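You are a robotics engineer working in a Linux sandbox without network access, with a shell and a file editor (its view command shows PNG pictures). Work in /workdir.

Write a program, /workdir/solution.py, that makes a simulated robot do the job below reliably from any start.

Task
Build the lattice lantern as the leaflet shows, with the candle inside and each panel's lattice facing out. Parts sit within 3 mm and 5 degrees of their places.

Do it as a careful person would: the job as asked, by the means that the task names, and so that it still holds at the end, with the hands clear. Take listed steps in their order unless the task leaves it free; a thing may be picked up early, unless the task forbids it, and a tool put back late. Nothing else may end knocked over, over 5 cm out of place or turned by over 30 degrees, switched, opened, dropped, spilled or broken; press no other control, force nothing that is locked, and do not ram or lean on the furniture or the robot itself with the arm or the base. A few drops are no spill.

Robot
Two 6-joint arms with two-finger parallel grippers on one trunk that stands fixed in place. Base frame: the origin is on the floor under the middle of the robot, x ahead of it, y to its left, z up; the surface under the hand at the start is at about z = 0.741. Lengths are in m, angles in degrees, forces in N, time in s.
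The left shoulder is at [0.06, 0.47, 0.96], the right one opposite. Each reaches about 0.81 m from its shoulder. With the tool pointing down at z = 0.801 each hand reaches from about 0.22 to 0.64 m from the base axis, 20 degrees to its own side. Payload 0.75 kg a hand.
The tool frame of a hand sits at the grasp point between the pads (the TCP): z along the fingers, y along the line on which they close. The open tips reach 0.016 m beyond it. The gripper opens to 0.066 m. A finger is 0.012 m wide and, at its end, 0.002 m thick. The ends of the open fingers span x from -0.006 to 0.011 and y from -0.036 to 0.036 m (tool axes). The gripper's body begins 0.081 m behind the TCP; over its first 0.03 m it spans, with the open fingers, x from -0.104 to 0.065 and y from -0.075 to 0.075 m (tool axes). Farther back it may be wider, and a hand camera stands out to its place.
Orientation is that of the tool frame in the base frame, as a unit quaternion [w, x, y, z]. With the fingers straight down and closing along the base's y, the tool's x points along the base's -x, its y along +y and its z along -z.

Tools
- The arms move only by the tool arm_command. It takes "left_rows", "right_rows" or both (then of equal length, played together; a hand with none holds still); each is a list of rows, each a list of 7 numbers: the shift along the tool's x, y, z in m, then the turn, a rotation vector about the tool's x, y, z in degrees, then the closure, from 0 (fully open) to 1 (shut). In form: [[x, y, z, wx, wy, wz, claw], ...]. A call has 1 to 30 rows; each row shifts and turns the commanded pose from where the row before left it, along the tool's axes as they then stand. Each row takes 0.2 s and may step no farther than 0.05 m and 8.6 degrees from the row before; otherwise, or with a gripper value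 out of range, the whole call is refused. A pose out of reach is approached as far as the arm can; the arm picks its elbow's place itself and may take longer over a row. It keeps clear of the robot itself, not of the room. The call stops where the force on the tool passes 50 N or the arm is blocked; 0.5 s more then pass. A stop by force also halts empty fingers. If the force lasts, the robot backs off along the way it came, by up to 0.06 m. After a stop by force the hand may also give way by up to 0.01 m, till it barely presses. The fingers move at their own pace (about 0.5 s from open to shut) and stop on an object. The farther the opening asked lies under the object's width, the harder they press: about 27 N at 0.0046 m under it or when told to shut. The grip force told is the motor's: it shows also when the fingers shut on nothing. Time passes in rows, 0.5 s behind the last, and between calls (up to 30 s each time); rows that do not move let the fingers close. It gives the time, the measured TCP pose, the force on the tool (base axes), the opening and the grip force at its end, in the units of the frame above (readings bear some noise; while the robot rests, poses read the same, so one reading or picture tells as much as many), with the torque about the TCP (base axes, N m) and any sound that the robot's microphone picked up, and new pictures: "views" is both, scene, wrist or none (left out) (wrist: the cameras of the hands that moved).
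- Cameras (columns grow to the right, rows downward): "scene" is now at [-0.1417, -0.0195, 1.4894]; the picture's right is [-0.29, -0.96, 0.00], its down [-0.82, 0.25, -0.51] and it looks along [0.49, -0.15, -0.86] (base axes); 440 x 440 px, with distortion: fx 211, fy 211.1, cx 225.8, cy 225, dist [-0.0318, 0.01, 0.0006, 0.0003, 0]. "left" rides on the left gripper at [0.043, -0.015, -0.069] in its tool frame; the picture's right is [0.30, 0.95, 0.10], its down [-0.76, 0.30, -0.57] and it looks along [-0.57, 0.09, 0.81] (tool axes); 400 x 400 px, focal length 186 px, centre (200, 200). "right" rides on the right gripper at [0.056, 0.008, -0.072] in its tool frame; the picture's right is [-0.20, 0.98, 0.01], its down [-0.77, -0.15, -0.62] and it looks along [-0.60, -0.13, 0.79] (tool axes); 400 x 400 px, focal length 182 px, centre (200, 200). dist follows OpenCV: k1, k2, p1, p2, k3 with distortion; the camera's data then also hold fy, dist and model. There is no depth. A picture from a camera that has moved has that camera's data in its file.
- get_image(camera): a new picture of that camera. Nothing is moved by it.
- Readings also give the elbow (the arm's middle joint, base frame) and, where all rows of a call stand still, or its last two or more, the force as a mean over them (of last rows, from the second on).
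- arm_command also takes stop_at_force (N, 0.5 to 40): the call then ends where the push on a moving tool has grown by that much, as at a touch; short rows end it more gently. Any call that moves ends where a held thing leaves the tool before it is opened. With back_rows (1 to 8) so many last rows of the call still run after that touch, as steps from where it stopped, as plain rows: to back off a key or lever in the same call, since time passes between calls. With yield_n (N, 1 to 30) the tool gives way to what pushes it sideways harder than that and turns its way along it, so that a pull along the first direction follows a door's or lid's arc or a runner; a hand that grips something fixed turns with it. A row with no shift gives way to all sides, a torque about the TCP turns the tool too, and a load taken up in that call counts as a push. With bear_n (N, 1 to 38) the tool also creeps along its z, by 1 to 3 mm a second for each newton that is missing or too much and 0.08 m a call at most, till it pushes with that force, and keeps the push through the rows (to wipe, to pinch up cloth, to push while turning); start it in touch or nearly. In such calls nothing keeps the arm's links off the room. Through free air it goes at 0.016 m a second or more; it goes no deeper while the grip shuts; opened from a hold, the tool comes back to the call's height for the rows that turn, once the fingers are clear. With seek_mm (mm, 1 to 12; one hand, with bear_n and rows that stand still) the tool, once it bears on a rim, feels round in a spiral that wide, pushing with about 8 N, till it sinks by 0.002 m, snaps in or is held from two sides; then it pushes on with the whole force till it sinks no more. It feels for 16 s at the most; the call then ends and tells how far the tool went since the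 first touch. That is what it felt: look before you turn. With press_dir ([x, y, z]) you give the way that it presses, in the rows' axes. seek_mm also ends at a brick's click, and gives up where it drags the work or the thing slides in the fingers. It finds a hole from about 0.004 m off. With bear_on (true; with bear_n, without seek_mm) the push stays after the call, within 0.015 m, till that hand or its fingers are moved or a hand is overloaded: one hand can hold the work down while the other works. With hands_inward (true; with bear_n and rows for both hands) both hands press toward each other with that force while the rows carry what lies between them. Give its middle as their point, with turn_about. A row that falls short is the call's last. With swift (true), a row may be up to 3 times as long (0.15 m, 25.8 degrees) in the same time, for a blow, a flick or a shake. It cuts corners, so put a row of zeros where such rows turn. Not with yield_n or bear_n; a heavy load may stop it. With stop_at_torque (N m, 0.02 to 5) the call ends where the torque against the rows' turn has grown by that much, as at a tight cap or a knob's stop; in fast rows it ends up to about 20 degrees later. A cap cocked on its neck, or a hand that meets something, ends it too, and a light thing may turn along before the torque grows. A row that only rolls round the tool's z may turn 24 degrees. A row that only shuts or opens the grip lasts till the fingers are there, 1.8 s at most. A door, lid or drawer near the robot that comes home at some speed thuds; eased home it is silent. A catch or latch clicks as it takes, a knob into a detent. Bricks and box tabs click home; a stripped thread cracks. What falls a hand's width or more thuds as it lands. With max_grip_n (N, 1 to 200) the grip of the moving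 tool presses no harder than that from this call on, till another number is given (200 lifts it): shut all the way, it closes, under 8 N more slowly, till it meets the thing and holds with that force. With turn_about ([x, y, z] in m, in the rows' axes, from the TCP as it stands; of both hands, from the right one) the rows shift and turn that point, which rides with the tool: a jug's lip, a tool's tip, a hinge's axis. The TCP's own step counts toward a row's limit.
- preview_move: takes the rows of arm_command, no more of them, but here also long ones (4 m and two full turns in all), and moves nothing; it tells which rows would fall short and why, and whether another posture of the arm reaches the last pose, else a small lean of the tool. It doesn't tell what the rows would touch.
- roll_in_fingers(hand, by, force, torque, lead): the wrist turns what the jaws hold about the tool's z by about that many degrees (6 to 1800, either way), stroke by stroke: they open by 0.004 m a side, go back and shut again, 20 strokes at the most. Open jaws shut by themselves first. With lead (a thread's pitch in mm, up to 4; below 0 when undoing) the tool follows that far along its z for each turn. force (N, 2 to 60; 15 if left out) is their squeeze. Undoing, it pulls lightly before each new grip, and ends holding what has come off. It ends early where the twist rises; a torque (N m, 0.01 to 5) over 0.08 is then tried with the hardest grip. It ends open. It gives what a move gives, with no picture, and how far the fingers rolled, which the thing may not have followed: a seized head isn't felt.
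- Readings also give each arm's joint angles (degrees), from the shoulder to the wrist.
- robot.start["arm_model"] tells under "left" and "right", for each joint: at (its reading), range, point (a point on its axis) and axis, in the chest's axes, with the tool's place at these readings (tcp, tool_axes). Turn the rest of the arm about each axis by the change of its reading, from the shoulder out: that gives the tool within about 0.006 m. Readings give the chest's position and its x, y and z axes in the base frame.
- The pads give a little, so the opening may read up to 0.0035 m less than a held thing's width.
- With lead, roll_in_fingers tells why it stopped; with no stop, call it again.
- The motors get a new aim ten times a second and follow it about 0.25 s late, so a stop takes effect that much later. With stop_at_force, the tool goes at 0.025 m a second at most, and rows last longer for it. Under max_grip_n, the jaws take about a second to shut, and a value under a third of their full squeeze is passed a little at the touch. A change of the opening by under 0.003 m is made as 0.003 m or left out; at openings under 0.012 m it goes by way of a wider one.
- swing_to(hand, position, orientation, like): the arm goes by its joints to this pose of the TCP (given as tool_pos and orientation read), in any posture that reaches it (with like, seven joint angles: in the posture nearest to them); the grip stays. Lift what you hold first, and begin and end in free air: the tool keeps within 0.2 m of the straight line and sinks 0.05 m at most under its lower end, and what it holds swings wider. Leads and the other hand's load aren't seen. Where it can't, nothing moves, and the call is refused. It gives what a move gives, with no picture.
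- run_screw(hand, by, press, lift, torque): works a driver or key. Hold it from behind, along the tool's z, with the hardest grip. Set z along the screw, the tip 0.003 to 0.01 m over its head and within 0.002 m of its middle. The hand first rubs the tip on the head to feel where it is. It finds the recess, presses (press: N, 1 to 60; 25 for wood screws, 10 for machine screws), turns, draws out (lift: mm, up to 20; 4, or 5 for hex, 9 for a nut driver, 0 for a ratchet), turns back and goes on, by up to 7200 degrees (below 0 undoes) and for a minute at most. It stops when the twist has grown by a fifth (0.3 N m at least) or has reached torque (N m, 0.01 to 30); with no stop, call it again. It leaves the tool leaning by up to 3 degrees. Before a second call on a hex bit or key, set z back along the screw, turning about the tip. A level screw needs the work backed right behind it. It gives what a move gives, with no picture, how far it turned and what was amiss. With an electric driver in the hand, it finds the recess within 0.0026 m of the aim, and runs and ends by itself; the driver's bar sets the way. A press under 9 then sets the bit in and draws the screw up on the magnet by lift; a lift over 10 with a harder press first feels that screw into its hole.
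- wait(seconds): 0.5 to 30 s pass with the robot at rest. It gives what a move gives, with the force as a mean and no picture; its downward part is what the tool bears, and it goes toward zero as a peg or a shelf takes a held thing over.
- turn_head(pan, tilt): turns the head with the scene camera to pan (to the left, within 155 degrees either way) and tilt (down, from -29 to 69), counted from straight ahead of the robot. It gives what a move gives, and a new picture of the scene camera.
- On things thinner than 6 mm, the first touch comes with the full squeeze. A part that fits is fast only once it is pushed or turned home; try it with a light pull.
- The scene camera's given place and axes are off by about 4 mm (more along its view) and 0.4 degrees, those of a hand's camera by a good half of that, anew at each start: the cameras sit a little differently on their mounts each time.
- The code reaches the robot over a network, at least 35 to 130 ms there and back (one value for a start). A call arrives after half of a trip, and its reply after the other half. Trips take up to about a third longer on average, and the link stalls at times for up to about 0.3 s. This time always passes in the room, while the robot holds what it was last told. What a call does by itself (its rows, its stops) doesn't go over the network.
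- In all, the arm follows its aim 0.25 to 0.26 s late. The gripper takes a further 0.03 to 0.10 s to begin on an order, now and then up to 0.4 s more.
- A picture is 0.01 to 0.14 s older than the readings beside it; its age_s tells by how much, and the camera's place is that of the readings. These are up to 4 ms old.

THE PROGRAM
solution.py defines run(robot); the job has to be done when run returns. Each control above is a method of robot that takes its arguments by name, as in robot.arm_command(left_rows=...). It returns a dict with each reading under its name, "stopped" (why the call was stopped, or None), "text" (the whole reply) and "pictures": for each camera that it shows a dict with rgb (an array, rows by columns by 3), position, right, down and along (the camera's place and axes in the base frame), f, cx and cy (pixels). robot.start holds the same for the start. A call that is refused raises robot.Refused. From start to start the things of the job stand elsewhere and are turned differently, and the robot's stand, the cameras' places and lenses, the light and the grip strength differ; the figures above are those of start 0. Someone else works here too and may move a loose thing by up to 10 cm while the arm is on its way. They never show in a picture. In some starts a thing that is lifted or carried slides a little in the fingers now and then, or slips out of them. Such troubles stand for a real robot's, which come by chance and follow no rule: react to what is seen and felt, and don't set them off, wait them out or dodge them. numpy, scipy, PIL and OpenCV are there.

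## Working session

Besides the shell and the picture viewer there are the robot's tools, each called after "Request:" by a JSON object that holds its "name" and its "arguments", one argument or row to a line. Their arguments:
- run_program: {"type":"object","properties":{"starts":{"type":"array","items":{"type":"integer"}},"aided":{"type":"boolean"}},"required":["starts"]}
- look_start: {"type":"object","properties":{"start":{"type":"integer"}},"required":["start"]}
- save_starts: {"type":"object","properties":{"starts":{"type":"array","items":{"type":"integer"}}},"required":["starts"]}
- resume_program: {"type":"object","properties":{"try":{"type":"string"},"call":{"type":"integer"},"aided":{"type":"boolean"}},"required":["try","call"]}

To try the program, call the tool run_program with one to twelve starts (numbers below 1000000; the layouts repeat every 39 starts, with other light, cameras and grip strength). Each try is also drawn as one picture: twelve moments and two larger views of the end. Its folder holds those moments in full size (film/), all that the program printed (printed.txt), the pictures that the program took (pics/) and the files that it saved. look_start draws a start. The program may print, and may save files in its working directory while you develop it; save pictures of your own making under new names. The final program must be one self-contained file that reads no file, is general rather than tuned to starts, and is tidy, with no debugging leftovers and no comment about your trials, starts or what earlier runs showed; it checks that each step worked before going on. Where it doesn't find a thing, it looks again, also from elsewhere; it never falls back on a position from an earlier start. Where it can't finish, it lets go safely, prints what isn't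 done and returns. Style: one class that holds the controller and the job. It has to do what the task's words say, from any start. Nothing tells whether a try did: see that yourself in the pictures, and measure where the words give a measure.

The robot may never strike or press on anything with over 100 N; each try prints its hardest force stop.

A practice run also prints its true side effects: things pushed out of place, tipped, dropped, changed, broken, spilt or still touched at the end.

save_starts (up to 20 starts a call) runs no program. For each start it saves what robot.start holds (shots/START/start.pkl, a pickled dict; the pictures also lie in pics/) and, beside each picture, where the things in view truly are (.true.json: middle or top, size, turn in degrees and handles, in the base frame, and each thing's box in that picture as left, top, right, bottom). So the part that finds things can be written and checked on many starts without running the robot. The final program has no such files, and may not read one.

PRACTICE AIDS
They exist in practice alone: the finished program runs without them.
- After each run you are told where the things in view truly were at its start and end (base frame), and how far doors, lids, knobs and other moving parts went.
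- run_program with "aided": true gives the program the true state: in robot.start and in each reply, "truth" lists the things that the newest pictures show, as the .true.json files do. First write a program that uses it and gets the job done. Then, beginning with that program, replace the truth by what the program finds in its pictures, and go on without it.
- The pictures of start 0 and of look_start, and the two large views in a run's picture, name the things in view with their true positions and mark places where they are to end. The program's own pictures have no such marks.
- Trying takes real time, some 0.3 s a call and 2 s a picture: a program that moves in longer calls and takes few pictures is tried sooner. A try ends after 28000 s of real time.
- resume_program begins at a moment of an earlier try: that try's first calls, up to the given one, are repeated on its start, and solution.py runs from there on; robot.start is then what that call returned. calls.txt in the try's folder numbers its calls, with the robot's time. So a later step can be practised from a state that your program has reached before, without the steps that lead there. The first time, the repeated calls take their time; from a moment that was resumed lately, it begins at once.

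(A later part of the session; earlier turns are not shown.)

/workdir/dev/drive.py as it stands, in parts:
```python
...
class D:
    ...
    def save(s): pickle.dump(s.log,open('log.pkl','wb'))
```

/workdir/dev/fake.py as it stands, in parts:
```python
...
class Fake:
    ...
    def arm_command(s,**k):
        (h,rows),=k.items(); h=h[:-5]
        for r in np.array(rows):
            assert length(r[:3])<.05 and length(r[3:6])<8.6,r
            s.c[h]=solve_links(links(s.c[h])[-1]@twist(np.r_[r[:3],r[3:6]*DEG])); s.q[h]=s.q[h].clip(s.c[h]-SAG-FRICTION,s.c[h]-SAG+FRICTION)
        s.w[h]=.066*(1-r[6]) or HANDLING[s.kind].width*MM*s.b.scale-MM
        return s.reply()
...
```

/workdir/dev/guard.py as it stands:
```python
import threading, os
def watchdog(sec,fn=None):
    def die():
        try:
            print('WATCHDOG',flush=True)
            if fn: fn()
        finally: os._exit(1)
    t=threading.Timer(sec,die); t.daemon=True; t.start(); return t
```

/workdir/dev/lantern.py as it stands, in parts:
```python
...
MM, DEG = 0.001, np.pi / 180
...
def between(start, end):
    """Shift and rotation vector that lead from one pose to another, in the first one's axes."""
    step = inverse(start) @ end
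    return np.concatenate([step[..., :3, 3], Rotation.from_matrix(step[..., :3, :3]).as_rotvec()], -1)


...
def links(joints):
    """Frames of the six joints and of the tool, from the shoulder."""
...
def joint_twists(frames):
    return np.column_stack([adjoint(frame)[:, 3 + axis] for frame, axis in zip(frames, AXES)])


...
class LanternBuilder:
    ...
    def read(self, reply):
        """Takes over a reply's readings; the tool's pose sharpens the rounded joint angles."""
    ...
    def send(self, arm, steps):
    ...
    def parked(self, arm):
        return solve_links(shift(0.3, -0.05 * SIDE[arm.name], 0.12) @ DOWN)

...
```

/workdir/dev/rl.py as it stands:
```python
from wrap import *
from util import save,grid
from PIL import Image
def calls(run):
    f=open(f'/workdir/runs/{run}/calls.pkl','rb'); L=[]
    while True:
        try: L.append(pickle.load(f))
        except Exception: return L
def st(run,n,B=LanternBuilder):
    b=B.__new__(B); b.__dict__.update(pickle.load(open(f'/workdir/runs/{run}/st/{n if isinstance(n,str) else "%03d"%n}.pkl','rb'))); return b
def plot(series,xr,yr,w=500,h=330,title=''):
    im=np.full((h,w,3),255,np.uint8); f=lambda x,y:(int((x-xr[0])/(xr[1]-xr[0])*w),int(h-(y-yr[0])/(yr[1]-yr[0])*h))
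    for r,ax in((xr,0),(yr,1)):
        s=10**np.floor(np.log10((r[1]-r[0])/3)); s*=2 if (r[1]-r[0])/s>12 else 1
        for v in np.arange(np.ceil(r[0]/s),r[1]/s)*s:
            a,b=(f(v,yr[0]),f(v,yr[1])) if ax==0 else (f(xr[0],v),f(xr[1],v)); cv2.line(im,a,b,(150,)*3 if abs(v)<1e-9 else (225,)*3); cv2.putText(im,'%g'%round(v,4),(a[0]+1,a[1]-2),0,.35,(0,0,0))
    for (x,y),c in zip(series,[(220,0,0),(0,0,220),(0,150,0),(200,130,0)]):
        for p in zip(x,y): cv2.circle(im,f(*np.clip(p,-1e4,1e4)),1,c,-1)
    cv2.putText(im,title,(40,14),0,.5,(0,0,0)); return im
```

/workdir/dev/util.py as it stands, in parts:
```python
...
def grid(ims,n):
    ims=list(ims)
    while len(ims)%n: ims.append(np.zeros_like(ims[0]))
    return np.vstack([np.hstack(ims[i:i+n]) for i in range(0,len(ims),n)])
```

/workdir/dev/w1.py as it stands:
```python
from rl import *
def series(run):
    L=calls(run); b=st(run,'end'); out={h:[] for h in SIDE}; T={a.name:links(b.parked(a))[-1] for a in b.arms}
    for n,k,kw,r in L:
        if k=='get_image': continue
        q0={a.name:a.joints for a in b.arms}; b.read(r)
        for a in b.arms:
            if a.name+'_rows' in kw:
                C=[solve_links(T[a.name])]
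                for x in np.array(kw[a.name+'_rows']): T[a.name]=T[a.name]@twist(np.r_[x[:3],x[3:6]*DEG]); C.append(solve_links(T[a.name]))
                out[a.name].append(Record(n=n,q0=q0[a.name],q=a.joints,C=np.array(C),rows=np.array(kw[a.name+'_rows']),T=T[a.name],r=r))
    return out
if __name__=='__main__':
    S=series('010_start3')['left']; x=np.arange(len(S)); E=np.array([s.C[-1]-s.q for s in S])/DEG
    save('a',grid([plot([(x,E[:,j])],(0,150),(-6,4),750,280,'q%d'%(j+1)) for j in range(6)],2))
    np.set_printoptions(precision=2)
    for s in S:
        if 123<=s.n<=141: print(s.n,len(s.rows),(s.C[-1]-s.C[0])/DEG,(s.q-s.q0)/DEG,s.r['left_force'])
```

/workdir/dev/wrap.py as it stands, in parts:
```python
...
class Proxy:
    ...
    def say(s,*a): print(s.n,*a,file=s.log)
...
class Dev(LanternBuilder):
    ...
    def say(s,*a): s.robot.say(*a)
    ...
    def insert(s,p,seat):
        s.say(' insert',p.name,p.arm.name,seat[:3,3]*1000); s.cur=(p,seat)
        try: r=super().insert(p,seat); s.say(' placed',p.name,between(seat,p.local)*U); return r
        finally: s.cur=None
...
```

View /workdir/v/a.png

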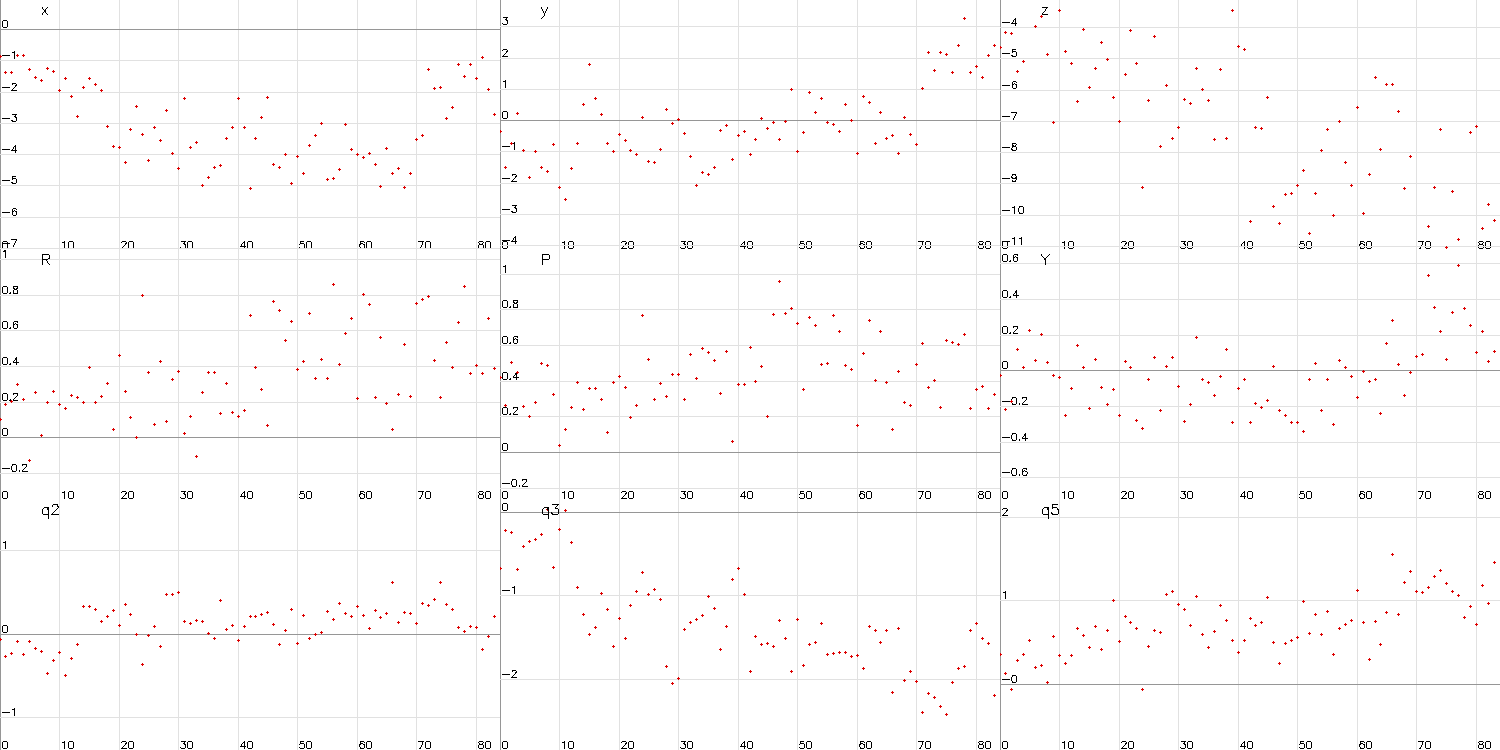

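```bash
cd /workdir/dev; cat > w5.py <<'E'
from w1 import *
np.set_printoptions(precision=2)
def cart(s):
    T=links(s.q)[-1]; return np.r_[(T-s.T)[:3,3]*1000,Rotation.from_matrix(T[:3,:3]@s.T[:3,:3].T).as_rotvec()/DEG]
for run in ('010_start3','010_start6'):
  b=st(run,'end')
  for a in b.arms:
    S=series(run)[a.name]; print(run,a.name)
    for i,s in enumerate(S):
        if abs(s.q-b.parked(a)).max()<3*DEG: print('  ',i,cart(s))
L=calls('011_start3'); print(L[22][3]['text']); print(L[23][3]['text'][:700])
E
python w5.py | awk 'NR<=22 || !/^   /' | cut -c1-220; sed -n 22,25p ../runs/011_start3/calls.txt | cut -c1-400
```

```text
010_start3 left
   11 [-0.07 -1.43 -9.34  0.04  1.73  0.09]
   270 [  5.65  -4.6  -11.01   0.2    1.45  -0.41]
   271 [  5.44  -4.32 -10.88   0.19   1.44   0.04]
   386 [  0.3    1.08 -13.18   0.24   2.16  -0.42]
   420 [ 1.2  -3.05 -8.    0.54  1.29 -0.52]
   462 [ 1.4  -3.05 -7.64  0.11  1.33  0.1 ]
   467 [  0.33  -5.31 -10.32   0.2    1.6   -0.35]
   469 [ 0.73 -2.86 -6.5  -0.09  1.55 -0.1 ]
   522 [ -0.05  -2.98 -13.3    0.11   2.13  -0.37]
   525 [ 2.97 -3.23 -6.63 -0.07  1.16 -0.16]
   527 [ 3.49 -0.5  -8.71  0.11  1.23 -0.05]
010_start3 right
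   11 [ 4.48  1.82 -9.31 -0.06  0.97  0.27]
   13 [-2.37 -0.98 -3.49 -0.32  0.38 -0.18]
   17 [  1.85  -1.51 -11.56  -0.36   1.82  -0.53]
   21 [-2.28 -3.99 -3.3  -0.12  1.   -0.26]
   26 [-2.56  0.58 -4.32  0.15  1.05  0.05]
   28 [-3.81 -3.67 -2.89 -0.09  0.57 -0.02]
   38 [-2.28 -2.76 -7.45 -0.22  0.71 -0.05]
   60 [  2.82  -0.94 -14.45  -0.27   1.98   0.34]
   63 [  1.49   2.46 -10.79  -0.09   1.37   0.22]
010_start6 left
010_start6 right
clock: 46.9
left_tool_pos: [0.3955, -0.0794, 1.0367]
left_orientation: [-0.147, -0.463, 0.798, -0.358]
left_force: [3.7, -5.0, 1.7]
left_wrist_torque: [-0.02, -0.04, 0.02]
left_width: 0.066
left_grasp_force: 0.0
left_joint angles: [52.3, 33.8, 0.0, 56.1, 26.9, 52.0, 103.1]
left_elbow: [0.1921, 0.2988, 1.1759]
right_tool_pos: [0.3635, -0.4186, 1.0718]
right_orientation: [-0.011, -0.001, 1.0, -0.003]
right_force: [7.1, 1.4, 2.1]
right_wrist_torque: [0.02, -0.18, -0.05]
right_width: 0.066
right_grasp_force: 0.1
right_joint angles: [9.7, -8.8, 0.0, 97.7, -0.1, 92.6, 9.5]
right_elbow: [0.0731, -0.4681, 1.2662]
left joints allow a turn about the tool's z of: [270.0, -70.0]
chest position: [-0.0001, 0.0, 0.96]
chest axes: [[1.0, 0.0, 0.0], [0.0, 1.0, 0.0], [0.0, 0.0, 1.0]]
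head pan, tilt: [-2.2, 61.7]
clock: 47.8
left_tool_pos: [0.3944, -0.079, 1.0343]
left_orientation: [-0.147, -0.462, 0.799, -0.355]
left_force: [5.1, -7.0, 3.3]
left_mean force: [5.86, -7.48, 2.81]
left_wrist_torque: [0.16, 0.11, -0.1]
left_width: 0.066
left_grasp_force: 0.1
left_joint angles: [52.3, 33.8, 0.0, 56.4, 27.1, 52.0, 102.7]
left_elbow: [0.1921, 0.2988, 1.1759]
right_tool_pos: [0.3635, -0.4186, 1.0718]
right_orientation: [-0.011, -0.001, 1.0, -0.003]
right_force: [6.2, 0.9, 2.2]
right_mean force: [7.06, 1.51, 2.36]
right_wrist_torque: [0.01, -0.18, 0.0]
right_width: 0.066
right_grasp_force: 0.1
right_joint angles: [9.7, -8.8, 0.0, 97.7, -0.1, 92.6, 9.5]
right_elbow: [0.0731, -0.4681, 1.2662]
left joints allow 
22 46.1 s arm_command
23 46.9 s arm_command
24 47.8 s arm_command
25 48.6 s arm_command
```

```bash
cd /workdir/dev; cat > w6.py <<'E'
from w1 import *
import w1
np.set_printoptions(precision=2)
def tau(s,h='left'):
    F=np.array(links(s.q)); Jt=joint_twists(F); f=np.array(s.r.get(h+'_mean force',s.r[h+'_force'])); m=np.array(s.r[h+'_wrist_torque'])+np.cross(F[-1][:3,3],f)
    return Jt.T@np.r_[f,m]
if __name__=='__main__':
    w1.st=lambda run,n: st('010_start3','end')
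    A=w1.series('011_start3')['left']
    S=[s for s in A if s.n>90 and abs(s.C[-1]-s.C[0]).max()<.85*DEG]; O=[s for s in A if s.n<=90]
    f=lambda S:(np.array([s.C[-1]-s.q for s in S])/DEG,np.array([tau(s) for s in S]))
    (E,T),(E2,T2)=f(S),f(O)
    save('a',grid([plot([(E[:,j],T[:,j]),(E2[:,j],T2[:,j])],(-r,r/2 if r>2 else r),(-t,t),title='q%d'%(j+1)) for j,(r,t) in enumerate([(.7,3),(4,7),(3,5),(.8,.6),(1.5,.6),(.8,.4)])],3))
E
python w6.py
```

```text
(no output)
```

View /workdir/v/a.png

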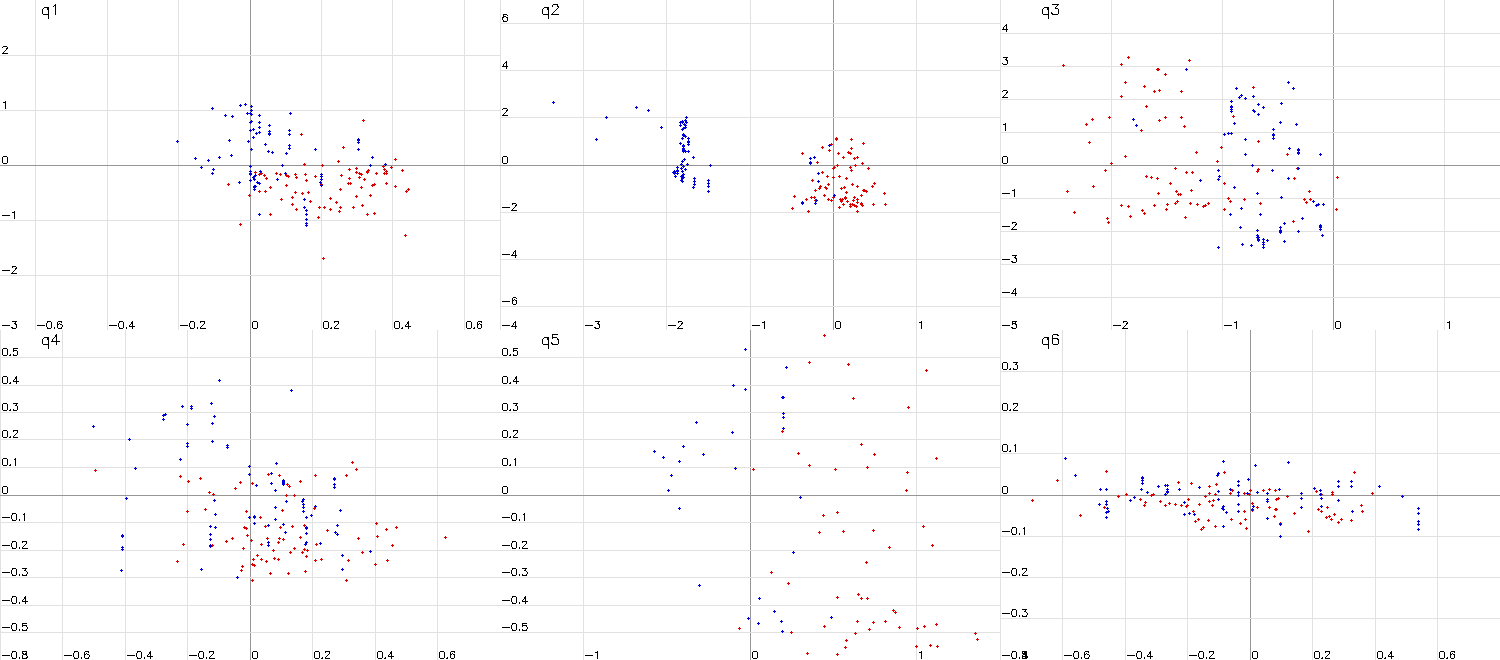

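```bash
cd /workdir/dev; cat > w7.py <<'E'
from w6 import *
w1.st=lambda run,n: st('010_start3','end')
A=w1.series('011_start3')['left']
f=lambda v:' '.join('%5.2f'%x for x in v)
for s in A:
    if 20<=s.n<=33 or 45<=s.n<=48 or 52<=s.n<=90: print(s.n,'%2d'%len(s.rows),'E',f((s.C[-1]-s.q)/DEG),'| t',f(tau(s)[:5]),'|',f(s.T[:3,3]*1000%10))
E
python w7.py
```

```text
20  3 E -0.20 -2.22 -1.80  0.13 -0.10 -0.56 | t  0.43  2.31  1.38  0.38  0.40 |  5.96  2.58  2.48
21 16 E  0.08  0.01 -0.89  0.39  0.30 -0.48 | t -0.27 -1.29 -0.68 -0.21 -0.01 |  7.15  8.73  4.77
22 12 E  0.06 -1.47 -0.40 -0.11 -0.30 -0.18 | t  0.22 -0.03 -0.41 -0.07 -0.33 |  5.65  0.66  1.56
23  1 E  0.04 -1.50 -0.28 -0.11  0.04  0.09 | t  0.38 -0.65 -1.63 -0.12 -1.20 |  4.60  2.02  5.58
24  1 E  0.06 -1.50 -0.63  0.06  0.01 -0.26 | t  0.62 -0.90 -2.34 -0.18 -1.59 |  4.60  2.02  5.58
25  1 E  0.06 -1.50 -0.63  0.06  0.01 -0.26 | t  0.73 -0.79 -2.26 -0.11 -1.55 |  4.60  2.02  5.58
26  2 E  0.06 -1.50 -0.63  0.06  0.01 -0.26 | t  0.57 -1.14 -2.49 -0.17 -1.63 |  4.60  2.02  5.58
27 10 E  0.06 -1.50 -0.63  0.06  0.01 -0.26 | t  0.55 -1.11 -2.42 -0.18 -1.54 |  4.60  2.02  5.58
28  3 E -0.12 -2.36 -1.77 -0.12 -0.11 -0.59 | t  0.08  2.42  1.20  0.33  0.23 |  5.77  5.33  9.86
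29 16 E  0.34 -0.22 -0.09 -0.16  0.05  0.10 | t -0.01 -1.62 -1.18 -0.27 -0.47 |  6.84  1.42  2.04
30 12 E  0.20 -1.74 -0.39  0.08 -0.09 -0.16 | t -0.37  0.58  0.50  0.02  0.10 |  5.42  3.31  8.85
31  1 E  0.20 -1.74 -0.55  0.27  0.26 -0.09 | t -0.33  0.02 -0.16 -0.14 -0.21 |  6.98  4.44  7.85
32  1 E  0.20 -1.74 -0.54  0.27  0.20 -0.09 | t -0.18  1.13  1.06  0.06  0.35 |  6.98  4.44  7.85
33  1 E  0.20 -1.74 -0.54  0.27  0.20 -0.09 | t -0.26  0.94  0.89  0.06  0.28 |  6.98  4.44  7.85
45 16 E  0.03 -0.37 -0.13  0.30  0.06 -0.22 | t -0.34 -1.59 -1.19 -0.22 -0.38 |  7.69  6.84  5.95
46 12 E  0.00 -1.89 -0.44  0.11 -0.30 -0.26 | t  0.78 -0.50 -2.32 -0.14 -1.71 |  6.28  8.87  2.84
47  1 E  0.00 -1.88 -0.48 -0.13 -0.06  0.54 | t  0.79 -0.10 -1.89 -0.18 -1.48 |  6.28  8.87  2.84
48  1 E  0.00 -1.88 -0.48 -0.13 -0.06  0.54 | t  0.99 -0.29 -2.04 -0.16 -1.57 |  6.28  8.87  2.84
52 12 E -0.01 -1.84 -0.73 -0.22 -0.01  0.21 | t  0.43  0.89 -0.01  0.13 -0.45 |  6.16  8.53  2.84
53  4 E -0.05 -1.84 -0.72 -0.28 -0.00  0.23 | t  0.17  1.66  1.67  0.29  0.65 |  5.66  8.28  2.84
54  4 E -0.10 -1.84 -0.72 -0.28 -0.00  0.23 | t -0.08  1.81  2.08  0.28  0.98 |  5.15  8.03  2.84
55  4 E -0.03 -1.79 -0.71 -0.38 -0.01  0.41 | t -0.33  1.55  1.63  0.20  0.79 |  4.64  7.78  2.84
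56  4 E  0.05 -1.80 -0.68 -0.50 -0.03  0.49 | t  0.25  1.31  1.52  0.25  0.73 |  4.13  7.53  2.84
57  4 E  0.00 -1.82 -0.66  0.21  0.07 -0.29 | t  0.62 -0.13 -1.51 -0.04 -1.11 |  3.62  7.28  2.84
58  4 E -0.05 -1.81 -0.73  0.28  0.21 -0.46 | t  0.88 -0.70 -2.42 -0.14 -1.71 |  3.11  7.04  2.84
59  4 E -0.10 -1.82 -0.82  0.28  0.31 -0.48 | t  1.03 -0.64 -2.40 -0.11 -1.73 |  2.61  6.79  2.84
60  4 E -0.07 -1.83 -0.82  0.29  0.33 -0.46 | t  0.89  0.02 -1.32 -0.06 -1.09 |  2.10  6.54  2.84
61  4 E -0.01 -1.80 -0.84  0.20  0.39 -0.38 | t  1.11 -0.39 -1.88 -0.07 -1.38 |  1.59  6.30  2.84
62  4 E -0.03 -1.82 -1.03  0.23  0.48 -0.37 | t  1.09 -0.47 -2.50 -0.18 -1.87 |  1.08  6.05  2.84
63  4 E -0.01 -1.80 -1.03  0.07  0.49 -0.21 | t  0.94  0.58 -0.44  0.08 -0.62 |  0.57  5.81  2.84
64  4 E -0.06 -1.80 -1.03  0.07  0.49 -0.21 | t  0.44  0.84 -0.17  0.04 -0.45 |  0.06  5.56  2.84
65 12 E  0.01 -1.81 -0.79 -0.20 -0.03  0.28 | t -0.27  1.79  2.02  0.26  1.08 |  2.13  2.27  8.03
66  4 E  0.01 -1.81 -0.84 -0.20 -0.03  0.28 | t -0.41  1.85  2.05  0.26  1.10 |  2.18  2.20  8.41
67  4 E  0.01 -1.81 -0.89 -0.20 -0.03  0.28 | t -0.40  1.52  1.24  0.19  0.53 |  2.22  2.12  8.79
68  4 E  0.01 -1.81 -0.94 -0.20 -0.03  0.28 | t -0.21  1.14  0.96  0.18  0.38 |  2.27  2.04  9.17
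69  4 E  0.02 -1.77 -0.82 -0.19 -0.03  0.32 | t -0.20  1.80  2.12  0.32  1.09 |  2.32  1.97  9.55
70  4 E  0.02 -1.76 -0.87 -0.19 -0.03  0.33 | t -0.38  2.04  2.32  0.31  1.15 |  2.37  1.89  9.94
71  4 E  0.01 -1.77 -0.93 -0.00  0.20  0.16 | t  0.50 -0.19 -1.51 -0.08 -1.16 |  2.42  1.82  0.32
72  4 E  0.01 -1.77 -0.98 -0.00  0.20  0.16 | t -0.23  1.21  0.91  0.07  0.36 |  2.46  1.74  0.70
73  4 E  0.01 -1.77 -1.03 -0.00  0.20  0.16 | t  0.65  0.57 -0.35  0.10 -0.50 |  2.51  1.67  1.08
74  4 E  0.02 -1.77 -0.63 -0.07  0.20  0.23 | t -0.32  1.59  1.74  0.17  0.84 |  2.56  1.59  1.46
75  4 E  0.01 -1.78 -0.67 -0.07  0.20  0.22 | t -0.45  1.68  1.83  0.18  0.85 |  2.60  1.52  1.85
76  4 E  0.03 -1.78 -0.35 -0.12 -0.12 -0.01 | t -0.90  1.73  2.33  0.20  1.29 |  2.65  1.45  2.23
77  4 E  0.03 -1.78 -0.40 -0.12 -0.12 -0.01 | t -0.90  1.88  2.49  0.26  1.39 |  2.69  1.37  2.61
78 12 E  0.03 -1.80 -0.47  0.12 -0.31  0.01 | t  0.68 -0.04 -1.00 -0.02 -0.77 |  7.21  8.41  7.02
79  4 E  0.03 -1.79 -0.48  0.09 -0.30  0.01 | t -0.12  1.24  1.28  0.12  0.65 |  7.32  8.34  7.13
80  4 E  0.00 -1.80 -0.32  0.11 -0.32 -0.04 | t -0.18  0.79  0.47  0.05  0.26 |  7.44  8.26  7.24
81  4 E  0.00 -1.80 -0.32  0.11 -0.37 -0.04 | t  0.94 -0.55 -2.02 -0.11 -1.48 |  7.55  8.19  7.36
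82  4 E  0.00 -1.80 -0.32  0.11 -0.42 -0.04 | t -0.04  0.80  0.48  0.05  0.12 |  7.66  8.12  7.47
83  4 E  0.00 -1.80 -0.32  0.11 -0.47 -0.04 | t -0.12  0.67  0.36  0.04  0.07 |  7.77  8.05  7.58
84  4 E  0.00 -1.80 -0.32  0.11 -0.52 -0.04 | t -0.28  0.63  0.38  0.04  0.14 |  7.89  7.98  7.69
85  4 E  0.00 -1.80 -0.32  0.11 -0.57 -0.04 | t -0.16  0.72  0.45  0.05  0.16 |  8.00  7.91  7.81
86  4 E  0.00 -1.79 -0.31 -0.39 -0.42  0.33 | t  0.28  0.22 -0.10 -0.01 -0.05 |  8.11  7.84  7.92
87  4 E  0.02 -1.81 -0.68  0.02  0.18 -0.06 | t  0.58  0.13 -0.86  0.04 -0.71 |  8.22  7.77  8.03
88  4 E  0.03 -1.81 -0.68  0.01  0.12 -0.10 | t  0.77 -0.27 -1.99 -0.08 -1.56 |  8.34  7.70  8.15
89  4 E  0.03 -1.81 -0.68  0.01  0.07 -0.10 | t  0.89 -0.43 -2.14 -0.08 -1.66 |  8.45  7.63  8.26
90  4 E  0.03 -1.81 -0.68  0.01  0.02 -0.10 | t  0.59 -0.55 -2.20 -0.10 -1.61 |  8.56  7.56  8.37
```

```bash
cd /workdir; cat > solution.py <<'E'
import sys; sys.path.insert(0,'/workdir/dev')
from wrap import *
def run(robot):
    watchdog(900); px=Proxy(robot); b=Dev(px); arm=b.arms[0]
    for a in b.arms:
        home=a.shoulder@links(b.parked(a))[-1]; b.read(px.swing_to(hand=a.name,position=home[:3,3].tolist(),orientation=[0,0,1,0]))
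    T=links(np.linspace(b.parked(arm),np.array([-50,25,70,-24,55,-100])*DEG,28))[-1]; b.send(arm,between(T[:-1],T[1:]))
    f=lambda v:' '.join('%5.2f'%x for x in v)
    def go(tag,d,still=2,**k):
        q=arm.joints; r=px.arm_command(left_rows=[[*(np.array(d[:3])*MM).tolist(),*d[3:],0]]+[[0]*7]*still,**k); b.read(r)
        px.say(tag,f((arm.joints-q)/DEG),'|',f(between(links(q)[-1],links(arm.joints)[-1])*U),'|',' '.join('%4.1f'%x for x in r.get('left_mean force',r['left_force'])))
    for _ in range(3): go('zero',[0]*6)
    for _ in range(6): go('tiny',[1e-4,0,0,0,0,0])
    for _ in range(5): go('t.01',[1e-2,0,0,0,0,0])
    for _ in range(22): go('x .1',[.1,0,0,0,0,0])
    for _ in range(22): go('rz.05',[0,0,0,0,0,.05])
    for _ in range(4): go('+8  ',[8,8,8,0,0,0]); go('-8  ',[-8,-8,-8,0,0,0])
E
```

```text
(no output)
```

Request:
{"name": "run_program", "arguments": {
  "starts": [3],
  "aided": true
}}

```text
start 3: the program ran to its end; ended at 90 s after 69 calls; force stops 0; side effects: none; picture: runs/012_start3/film.png
truly, at the start (base frame, m): lantern base middle [0.438, -0.021, 0.756], turned 116.0 degrees; grooved post middle [0.423, 0.297, 0.828], turned -82.0 degrees; grooved post middle [0.493, 0.291, 0.828], turned 99.0 degrees; grooved post middle [0.417, 0.227, 0.828], turned 73.0 degrees; grooved post middle [0.487, 0.222, 0.828], turned 79.0 degrees; lattice panel middle [0.361, -0.246, 0.81], turned 103.0 degrees; lattice panel middle [0.416, -0.234, 0.81], turned 103.0 degrees; lattice panel middle [0.47, -0.222, 0.81], turned 103.0 degrees; lattice panel middle [0.525, -0.21, 0.81], turned 103.0 degrees; battery candle middle [0.488, 0.127, 0.764], turned 10.0 degrees; top rail middle [0.322, 0.31, 0.752], turned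 -144.0 degrees; top rail middle [0.637, 0.298, 0.752], turned -151.0 degrees; dark handle bar middle [0.589, -0.267, 0.756], turned -96.0 degrees; panel holder middle [0.443, -0.228, 0.759], turned -77.0 degrees; post holder middle [0.455, 0.259, 0.759], turned -94.0 degrees; candleholder middle [0.393, -0.507, 0.774], turned -82.0 degrees
truly, at the end (base frame, m): lantern base middle [0.438, -0.021, 0.756], turned 116.0 degrees; grooved post middle [0.423, 0.297, 0.828], turned -82.0 degrees; grooved post middle [0.493, 0.291, 0.828], turned 99.0 degrees; grooved post middle [0.417, 0.227, 0.828], turned 73.0 degrees; grooved post middle [0.487, 0.222, 0.828], turned 79.0 degrees; lattice panel middle [0.361, -0.246, 0.81], turned 103.0 degrees; lattice panel middle [0.416, -0.234, 0.81], turned 103.0 degrees; lattice panel middle [0.47, -0.222, 0.81], turned 103.0 degrees; lattice panel middle [0.525, -0.21, 0.81], turned 103.0 degrees; battery candle middle [0.488, 0.127, 0.764], turned 10.0 degrees; top rail middle [0.322, 0.31, 0.752], turned -144.0 degrees; top rail middle [0.637, 0.298, 0.752], turned -151.0 degrees; dark handle bar middle [0.589, -0.267, 0.756], turned -96.0 degrees; candleholder middle [0.393, -0.507, 0.774], turned -82.0 degrees; panel holder middle [0.443, -0.228, 0.759], turned -77.0 degrees; candleholder middle [0.549, -0.524, 0.77], turned -144.0 degrees
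```

```bash
cd /workdir; cat runs/012*/log.txt
```

```text
4 zero -0.01  0.08 -0.02 -0.42 -0.11  0.13 |  1.02 -0.02  0.62 -0.00  0.34 -0.13 | -5.9  7.2 -1.0
5 zero  0.00  0.00  0.00  0.00  0.00  0.00 |  0.00  0.00  0.00 -0.00 -0.00  0.00 | -5.4  6.8 -1.0
6 zero  0.00  0.00  0.00  0.00  0.00  0.00 |  0.00  0.00  0.00 -0.00 -0.00  0.00 | -5.8  6.9 -0.7
7 tiny  0.00  0.00  0.00  0.00  0.00  0.00 |  0.00  0.00  0.00 -0.00 -0.00  0.00 | -5.4  6.7 -0.9
8 tiny  0.00  0.00  0.00  0.00  0.00  0.00 |  0.00  0.00  0.00 -0.00 -0.00  0.00 | -5.9  7.0 -0.9
9 tiny  0.00  0.00  0.00  0.00  0.00  0.00 |  0.00  0.00  0.00 -0.00 -0.00  0.00 | -5.9  6.9 -0.8
10 tiny  0.00  0.00  0.00  0.00  0.00  0.00 |  0.00  0.00  0.00 -0.00 -0.00  0.00 | -5.5  6.7 -0.8
11 tiny  0.00  0.00  0.00  0.00  0.00  0.00 |  0.00  0.00  0.00 -0.00 -0.00  0.00 | -5.5  6.9 -0.8
12 tiny  0.00 -0.01 -0.00 -0.00  0.00 -0.00 |  0.04 -0.03 -0.08  0.01  0.00  0.00 | -5.5  6.9 -0.7
13 t.01  0.00  0.00  0.00  0.00  0.00  0.00 | -0.00 -0.00  0.00 -0.00 -0.00 -0.00 | -5.6  6.8 -0.8
14 t.01  0.00  0.00  0.00  0.00  0.00  0.00 | -0.00 -0.00  0.00 -0.00 -0.00 -0.00 | -5.7  6.7 -0.9
15 t.01  0.00  0.00  0.00  0.00  0.00  0.00 | -0.00 -0.00  0.00 -0.00 -0.00 -0.00 | -5.4  6.7 -0.9
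16 t.01  0.00  0.00  0.00  0.00  0.00  0.00 | -0.00 -0.00  0.00 -0.00 -0.00 -0.00 | -5.7  6.8 -0.9
17 t.01  0.00  0.00  0.00  0.00  0.00  0.00 | -0.00 -0.00  0.00 -0.00 -0.00 -0.00 | -5.7  6.7 -0.9
18 x .1  0.00  0.00  0.00  0.00  0.00  0.00 | -0.00 -0.00  0.00 -0.00 -0.00 -0.00 | -6.0  7.4 -1.3
19 x .1  0.01  0.01  0.00 -0.06 -0.09  0.01 |  0.11 -0.28  0.05  0.07  0.05 -0.03 | -4.0  4.8 -0.3
20 x .1  0.00  0.00  0.00  0.00  0.00  0.00 | -0.00 -0.00 -0.00 -0.00 -0.00 -0.00 | -4.8  6.1 -0.8
21 x .1  0.00  0.00  0.00  0.00  0.00  0.00 | -0.00 -0.00 -0.00 -0.00 -0.00 -0.00 | -5.0  6.5 -0.9
22 x .1 -0.02 -0.00  0.01 -0.00 -0.00 -0.01 |  0.17  0.11  0.05 -0.01  0.01  0.01 | -3.7  5.4 -1.0
23 x .1  0.00  0.00  0.00  0.00  0.00  0.00 | -0.00 -0.00  0.00 -0.00  0.00  0.00 | -3.8  5.2 -0.4
24 x .1  0.00  0.00  0.00  0.00  0.00  0.00 | -0.00 -0.00  0.00 -0.00  0.00  0.00 | -3.4  4.6 -0.5
25 x .1  0.00  0.00  0.00  0.00  0.00  0.00 | -0.00 -0.00  0.00 -0.00  0.00  0.00 | -3.6  5.1 -0.4
26 x .1  0.00  0.00  0.00  0.00  0.00  0.00 | -0.00 -0.00  0.00 -0.00  0.00  0.00 | -3.9  5.0 -0.5
27 x .1 -0.14  0.03 -0.09  0.02  0.00 -0.08 |  1.31  0.26  0.28 -0.01  0.05  0.07 | -5.8  7.5 -1.9
28 x .1  0.00  0.00  0.00  0.00  0.00  0.00 |  0.00  0.00 -0.00  0.00 -0.00  0.00 | -2.7  3.7  0.2
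29 x .1  0.00  0.00  0.00  0.00  0.00  0.00 |  0.00  0.00 -0.00  0.00 -0.00  0.00 | -1.8  3.0  0.4
30 x .1  0.00  0.00  0.00  0.00  0.00  0.00 |  0.00  0.00 -0.00  0.00 -0.00  0.00 | -2.3  3.0  0.2
31 x .1  0.00  0.00  0.00  0.00  0.00  0.00 |  0.00  0.00 -0.00  0.00 -0.00  0.00 | -4.7  6.9 -1.2
32 x .1  0.00  0.00  0.00  0.00  0.00  0.00 |  0.00  0.00 -0.00  0.00 -0.00  0.00 | -4.8  6.9 -0.9
33 x .1 -0.05  0.02 -0.29  0.08  0.07 -0.13 |  1.16 -1.03 -0.78  0.15  0.04  0.04 | -6.5  8.3 -1.9
34 x .1  0.00  0.00  0.00  0.00  0.00  0.00 |  0.00  0.00  0.00  0.00  0.00 -0.00 | -2.4  3.5  0.3
35 x .1 -0.05 -0.00  0.01 -0.01 -0.00 -0.02 |  0.45  0.27  0.14 -0.02  0.02  0.02 | -4.0  5.8 -0.9
36 x .1  0.00  0.00  0.00  0.00  0.00  0.00 |  0.00  0.00 -0.00 -0.00  0.00 -0.00 | -4.6  6.0 -1.4
37 x .1  0.00  0.00  0.00  0.00  0.00  0.00 |  0.00  0.00 -0.00 -0.00  0.00 -0.00 | -1.7  3.4  0.7
38 x .1  0.00  0.00  0.00  0.00  0.00  0.00 |  0.00  0.00 -0.00 -0.00  0.00 -0.00 | -1.5  2.3  1.1
39 x .1  0.00  0.00  0.00  0.00  0.00  0.00 |  0.00  0.00 -0.00 -0.00  0.00 -0.00 | -1.5  2.7  0.9
40 rz.05 -0.01  0.01 -0.01 -0.00 -0.01 -0.00 |  0.06 -0.02  0.05  0.01  0.01  0.00 | -3.8  5.1 -0.5
41 rz.05  0.00  0.00  0.00  0.00  0.00  0.00 |  0.00 -0.00  0.00 -0.00  0.00  0.00 | -4.1  5.4 -0.8
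42 rz.05 -0.00  0.04 -0.00  0.00 -0.02  0.01 | -0.17  0.03  0.35 -0.01 -0.01 -0.01 | -6.7  8.2 -2.2
43 rz.05  0.00  0.00  0.00  0.00  0.00  0.00 | -0.00  0.00  0.00  0.00  0.00 -0.00 | -4.1  5.4 -0.5
44 rz.05  0.00  0.00  0.00  0.00  0.00  0.00 | -0.00  0.00  0.00  0.00  0.00 -0.00 | -3.0  4.1 -0.3
45 rz.05  0.00  0.00  0.00  0.00  0.00  0.00 | -0.00  0.00  0.00  0.00  0.00 -0.00 | -4.2  4.5 -0.4
46 rz.05  0.00  0.00  0.00  0.00  0.00  0.00 | -0.00  0.00  0.00  0.00  0.00 -0.00 | -3.8  4.6 -0.5
47 rz.05 -0.12  0.00 -0.02  0.51 -0.01 -0.18 | -0.38  0.21  0.30  0.04 -0.36  0.21 | -2.7  4.4  0.1
48 rz.05 -0.01  0.01 -0.01 -0.00 -0.01 -0.00 |  0.06 -0.02  0.05  0.01  0.01  0.00 | -5.0  6.0 -1.5
49 rz.05  0.01 -0.01  0.01  0.00  0.01  0.00 | -0.06  0.02 -0.05 -0.01 -0.01 -0.00 | -2.9  4.0 -0.4
50 rz.05  0.00  0.00  0.00  0.00  0.00  0.00 |  0.00  0.00  0.00 -0.00 -0.00 -0.00 | -2.4  3.1  0.1
51 rz.05 -0.02 -0.00 -0.01  0.02  0.01  0.30 |  0.14  0.04 -0.03 -0.01 -0.01  0.33 | -1.8  2.6  0.5
52 rz.05  0.00  0.00  0.00  0.00  0.00  0.00 |  0.00  0.00  0.00  0.00  0.00  0.00 | -1.8  2.8  0.4
53 rz.05  0.00  0.00 -0.00 -0.01  0.00  0.10 |  0.01  0.00  0.00 -0.00  0.01  0.09 | -4.3  5.2 -1.1
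54 rz.05  0.00 -0.00  0.01 -0.08 -0.03  0.13 |  0.16 -0.01  0.04  0.01  0.06  0.08 | -3.3  4.0 -0.3
55 rz.05  0.00  0.00  0.00  0.00  0.00  0.00 |  0.00  0.00 -0.00 -0.00  0.00 -0.00 | -3.4  3.8  0.3
56 rz.05  0.00  0.00  0.00  0.00  0.00  0.00 |  0.00  0.00 -0.00 -0.00  0.00 -0.00 | -5.6  7.2 -1.2
57 rz.05  0.00  0.00  0.00  0.00  0.00  0.00 |  0.00  0.00 -0.00 -0.00  0.00 -0.00 | -3.5  4.5 -0.1
58 rz.05  0.00  0.00  0.00  0.00  0.00  0.00 |  0.00  0.00 -0.00 -0.00  0.00 -0.00 | -3.1  4.4 -0.1
59 rz.05  0.00  0.00  0.00  0.00  0.00  0.00 |  0.00  0.00 -0.00 -0.00  0.00 -0.00 | -3.5  4.0 -0.2
60 rz.05  0.00  0.00  0.00  0.00  0.00  0.00 |  0.00  0.00 -0.00 -0.00  0.00 -0.00 | -0.7  1.1  1.4
61 rz.05  0.00  0.00  0.00  0.00  0.00  0.00 |  0.00  0.00 -0.00 -0.00  0.00 -0.00 | -0.2  1.1  1.7
62 +8   -1.57 -0.02  1.07  0.35 -1.67 -0.90 |  9.30  7.47  8.26  0.06  0.17  0.22 |  3.1 -2.4  2.9
63 -8    1.05  0.03 -0.80 -0.06  1.26  0.54 | -6.58 -5.07 -5.74 -0.09 -0.26 -0.09 | -6.2  6.4 -2.8
64 +8   -1.22 -0.01  0.53  0.38 -1.19 -0.75 |  8.03  4.55  5.24  0.21  0.15  0.28 |  2.8 -2.3  3.0
65 -8    1.33  0.03 -0.89 -0.32  1.42  0.80 | -8.03 -6.22 -6.85 -0.08 -0.15 -0.18 | -5.9  6.9 -2.5
66 +8   -1.13 -0.04  0.66  0.22 -1.13 -0.63 |  7.37  5.00  5.32  0.08  0.20  0.21 |  2.4 -2.0  3.1
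67 -8    1.32  0.04 -0.22 -0.48  0.87  1.03 | -9.77 -4.24 -4.10 -0.16 -0.18 -0.25 | -6.2  6.0 -2.3
68 +8   -1.22 -0.06  0.49  0.31 -1.13 -0.80 |  8.61  4.40  4.70  0.22  0.23  0.23 |  2.2 -1.5  2.7
69 -8    1.07  0.06 -0.53 -0.23  0.99  0.61 | -7.33 -4.42 -4.46 -0.10 -0.20 -0.23 | -7.0  7.0 -2.4
```

```bash
cd /workdir; cat > solution.py <<'E'
import sys; sys.path.insert(0,'/workdir/dev')
from wrap import *
def run(robot):
    watchdog(900); px=Proxy(robot); b=Dev(px); arm=b.arms[0]
    for a in b.arms:
        home=a.shoulder@links(b.parked(a))[-1]; b.read(px.swing_to(hand=a.name,position=home[:3,3].tolist(),orientation=[0,0,1,0]))
    T=links(np.linspace(b.parked(arm),np.array([-50,25,70,-24,55,-100])*DEG,28))[-1]; b.send(arm,between(T[:-1],T[1:]))
    f=lambda v:' '.join('%5.2f'%x for x in v); T0=T[-1]; Q=np.array([-50,25,70,-24,55,-100])*DEG
    def go(tag,D,still=3,**k):
        r=px.arm_command(left_rows=[[*(np.array(d[:3])*MM).tolist(),*map(float,d[3:]),0] for d in D]+[[0]*7]*still,**k); b.read(r)
        px.say(tag,f((arm.joints-Q)/DEG),'|',f(between(T0,links(arm.joints)[-1])*U),'|',' '.join('%4.1f'%x for x in r.get('left_mean force',r['left_force'])))
    for _ in range(6):
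        go('zero',[]); go('wig ',[[.2,0,0,0,0,0],[-.2,0,0,0,0,0]])
    A=links(np.array([Q,Q-2*DEG,Q-4*DEG,Q-4*DEG,Q-3*DEG,Q-2*DEG,Q-DEG,Q]))[-1]; D=between(A[:-1],A[1:])*U
    for _ in range(5):
        go('zero',[]); go('back',D)
    for _ in range(5): go('back',D)
E
```

```text
(no output)
```

Request:
{"name": "run_program", "arguments": {
  "starts": [3],
  "aided": true
}}

```text
start 3: the program ran to its end; ended at 58 s after 30 calls; force stops 0; side effects: none; picture: runs/013_start3/film.png
truly, at the start (base frame, m): lantern base middle [0.438, -0.021, 0.756], turned 116.0 degrees; grooved post middle [0.423, 0.297, 0.828], turned -82.0 degrees; grooved post middle [0.493, 0.291, 0.828], turned 99.0 degrees; grooved post middle [0.417, 0.227, 0.828], turned 73.0 degrees; grooved post middle [0.487, 0.222, 0.828], turned 79.0 degrees; lattice panel middle [0.361, -0.246, 0.81], turned 103.0 degrees; lattice panel middle [0.416, -0.234, 0.81], turned 103.0 degrees; lattice panel middle [0.47, -0.222, 0.81], turned 103.0 degrees; lattice panel middle [0.525, -0.21, 0.81], turned 103.0 degrees; battery candle middle [0.488, 0.127, 0.764], turned 10.0 degrees; top rail middle [0.322, 0.31, 0.752], turned -144.0 degrees; top rail middle [0.637, 0.298, 0.752], turned -151.0 degrees; dark handle bar middle [0.589, -0.267, 0.756], turned -96.0 degrees; panel holder middle [0.443, -0.228, 0.759], turned -77.0 degrees; post holder middle [0.455, 0.259, 0.759], turned -94.0 degrees; candleholder middle [0.393, -0.507, 0.774], turned -82.0 degrees
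truly, at the end (base frame, m): lantern base middle [0.438, -0.021, 0.756], turned 116.0 degrees; grooved post middle [0.423, 0.297, 0.828], turned -82.0 degrees; grooved post middle [0.493, 0.291, 0.828], turned 99.0 degrees; grooved post middle [0.417, 0.227, 0.828], turned 73.0 degrees; grooved post middle [0.487, 0.222, 0.828], turned 79.0 degrees; lattice panel middle [0.361, -0.246, 0.81], turned 103.0 degrees; lattice panel middle [0.416, -0.234, 0.81], turned 103.0 degrees; lattice panel middle [0.47, -0.222, 0.81], turned 103.0 degrees; lattice panel middle [0.525, -0.21, 0.81], turned 103.0 degrees; battery candle middle [0.488, 0.127, 0.764], turned 10.0 degrees; top rail middle [0.322, 0.31, 0.752], turned -144.0 degrees; top rail middle [0.637, 0.298, 0.752], turned -151.0 degrees; dark handle bar middle [0.589, -0.267, 0.756], turned -96.0 degrees; candleholder middle [0.393, -0.507, 0.774], turned -82.0 degrees; panel holder middle [0.443, -0.228, 0.759], turned -77.0 degrees; candleholder middle [0.549, -0.524, 0.77], turned -144.0 degrees
```

```bash
cd /workdir; cat runs/013*/log.txt
```

```text
4 zero  0.27  0.58  0.41 -0.08  0.54  0.11 | -6.70  4.47  5.79 -1.26 -0.51 -0.49 | -5.5  6.9 -0.9
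5 wig   0.27  0.58  0.40 -0.04  0.48  0.12 | -6.69  4.20  5.75 -1.19 -0.52 -0.45 | -3.3  4.6  0.2
6 zero  0.27  0.58  0.40 -0.04  0.48  0.12 | -6.69  4.20  5.75 -1.19 -0.52 -0.45 | -3.5  4.5  0.1
7 wig   0.25  0.58  0.40 -0.05  0.42  0.11 | -6.52  4.10  5.81 -1.14 -0.51 -0.45 | -2.2  3.1  0.6
8 zero  0.25  0.58  0.40 -0.05  0.42  0.11 | -6.52  4.10  5.81 -1.14 -0.51 -0.45 | -1.9  3.2  0.8
9 wig   0.25  0.58  0.40 -0.05  0.42  0.11 | -6.52  4.10  5.81 -1.14 -0.51 -0.45 | -2.1  3.2  0.8
10 zero  0.25  0.58  0.40 -0.05  0.42  0.11 | -6.52  4.10  5.81 -1.14 -0.51 -0.45 | -1.9  3.2  0.7
11 wig   0.25  0.58  0.40 -0.05  0.42  0.11 | -6.52  4.10  5.81 -1.14 -0.51 -0.45 | -2.1  3.0  0.8
12 zero  0.25  0.58  0.40 -0.05  0.42  0.11 | -6.52  4.10  5.81 -1.14 -0.51 -0.45 | -2.2  3.2  0.7
13 wig   0.13  0.57  0.41 -0.05  0.34  0.06 | -5.43  4.46  6.08 -1.13 -0.44 -0.40 |  0.0  1.5  1.8
14 zero  0.13  0.58  0.42 -0.05  0.34  0.07 | -5.47  4.49  6.16 -1.13 -0.45 -0.40 | -0.0  1.2  1.5
15 wig   0.13  0.58  0.42 -0.05  0.34  0.07 | -5.47  4.49  6.16 -1.13 -0.45 -0.40 | -0.5  1.6  1.6
16 zero  0.13  0.58  0.42 -0.05  0.34  0.07 | -5.47  4.49  6.16 -1.13 -0.45 -0.40 | -0.9  1.7  1.3
17 back -0.14  0.28  0.27 -0.08 -0.30  0.04 | -0.74  1.99  3.85 -0.26 -0.04 -0.08 |  0.1 -0.9  2.0
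18 zero -0.14  0.28  0.27 -0.08 -0.30  0.04 | -0.74  1.99  3.85 -0.26 -0.04 -0.08 |  0.1 -0.6  2.1
19 back -0.11  0.19  0.20 -0.14 -0.21  0.24 | -0.15  1.49  2.67 -0.20  0.04  0.12 | -0.7  0.1  1.9
20 zero -0.11  0.19  0.20 -0.14 -0.21  0.24 | -0.15  1.49  2.67 -0.20  0.04  0.12 | -1.0  0.2  1.6
21 back  0.00 -0.01  0.67 -0.40 -0.34  0.49 | -1.25  2.56  2.49 -0.28  0.13  0.04 | -0.3 -0.4  2.2
22 zero  0.00 -0.01  0.67 -0.40 -0.34  0.49 | -1.25  2.56  2.49 -0.28  0.13  0.04 | -1.1 -0.0  1.5
23 back -0.18  0.10  0.43  0.08 -0.49 -0.25 | -0.55  1.76  3.04 -0.05 -0.12 -0.24 | -0.2 -0.4  2.0
24 zero -0.18  0.10  0.43  0.08 -0.49 -0.25 | -0.55  1.76  3.04 -0.05 -0.12 -0.24 | -0.1 -0.5  2.1
25 back -0.17  0.65 -0.41 -0.22  0.13  0.07 |  0.57  1.09  4.46 -0.44  0.12  0.00 | -1.3  1.2  1.0
26 back -0.36 -0.14  0.79  0.02 -0.60 -0.04 |  0.86  3.49  2.86 -0.13 -0.03  0.04 |  0.3 -0.5  1.9
27 back -0.01  0.13  1.01 -0.62 -0.93  0.48 | -2.26  2.93  5.07 -0.15  0.21 -0.26 | -0.3 -0.3  1.9
28 back -0.33 -0.08  0.70 -0.02 -0.70 -0.20 |  0.87  2.80  3.02 -0.01  0.02 -0.16 |  0.0 -0.7  2.2
29 back -0.35  0.09  0.32 -0.10 -0.52 -0.02 |  1.92  1.97  3.02 -0.02  0.14  0.06 | -0.2 -0.4  2.0
30 back -0.29  0.18  0.80 -0.32 -0.99  0.07 | -0.06  2.98  5.43 -0.05  0.15 -0.22 | -0.5 -0.1  2.3
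```

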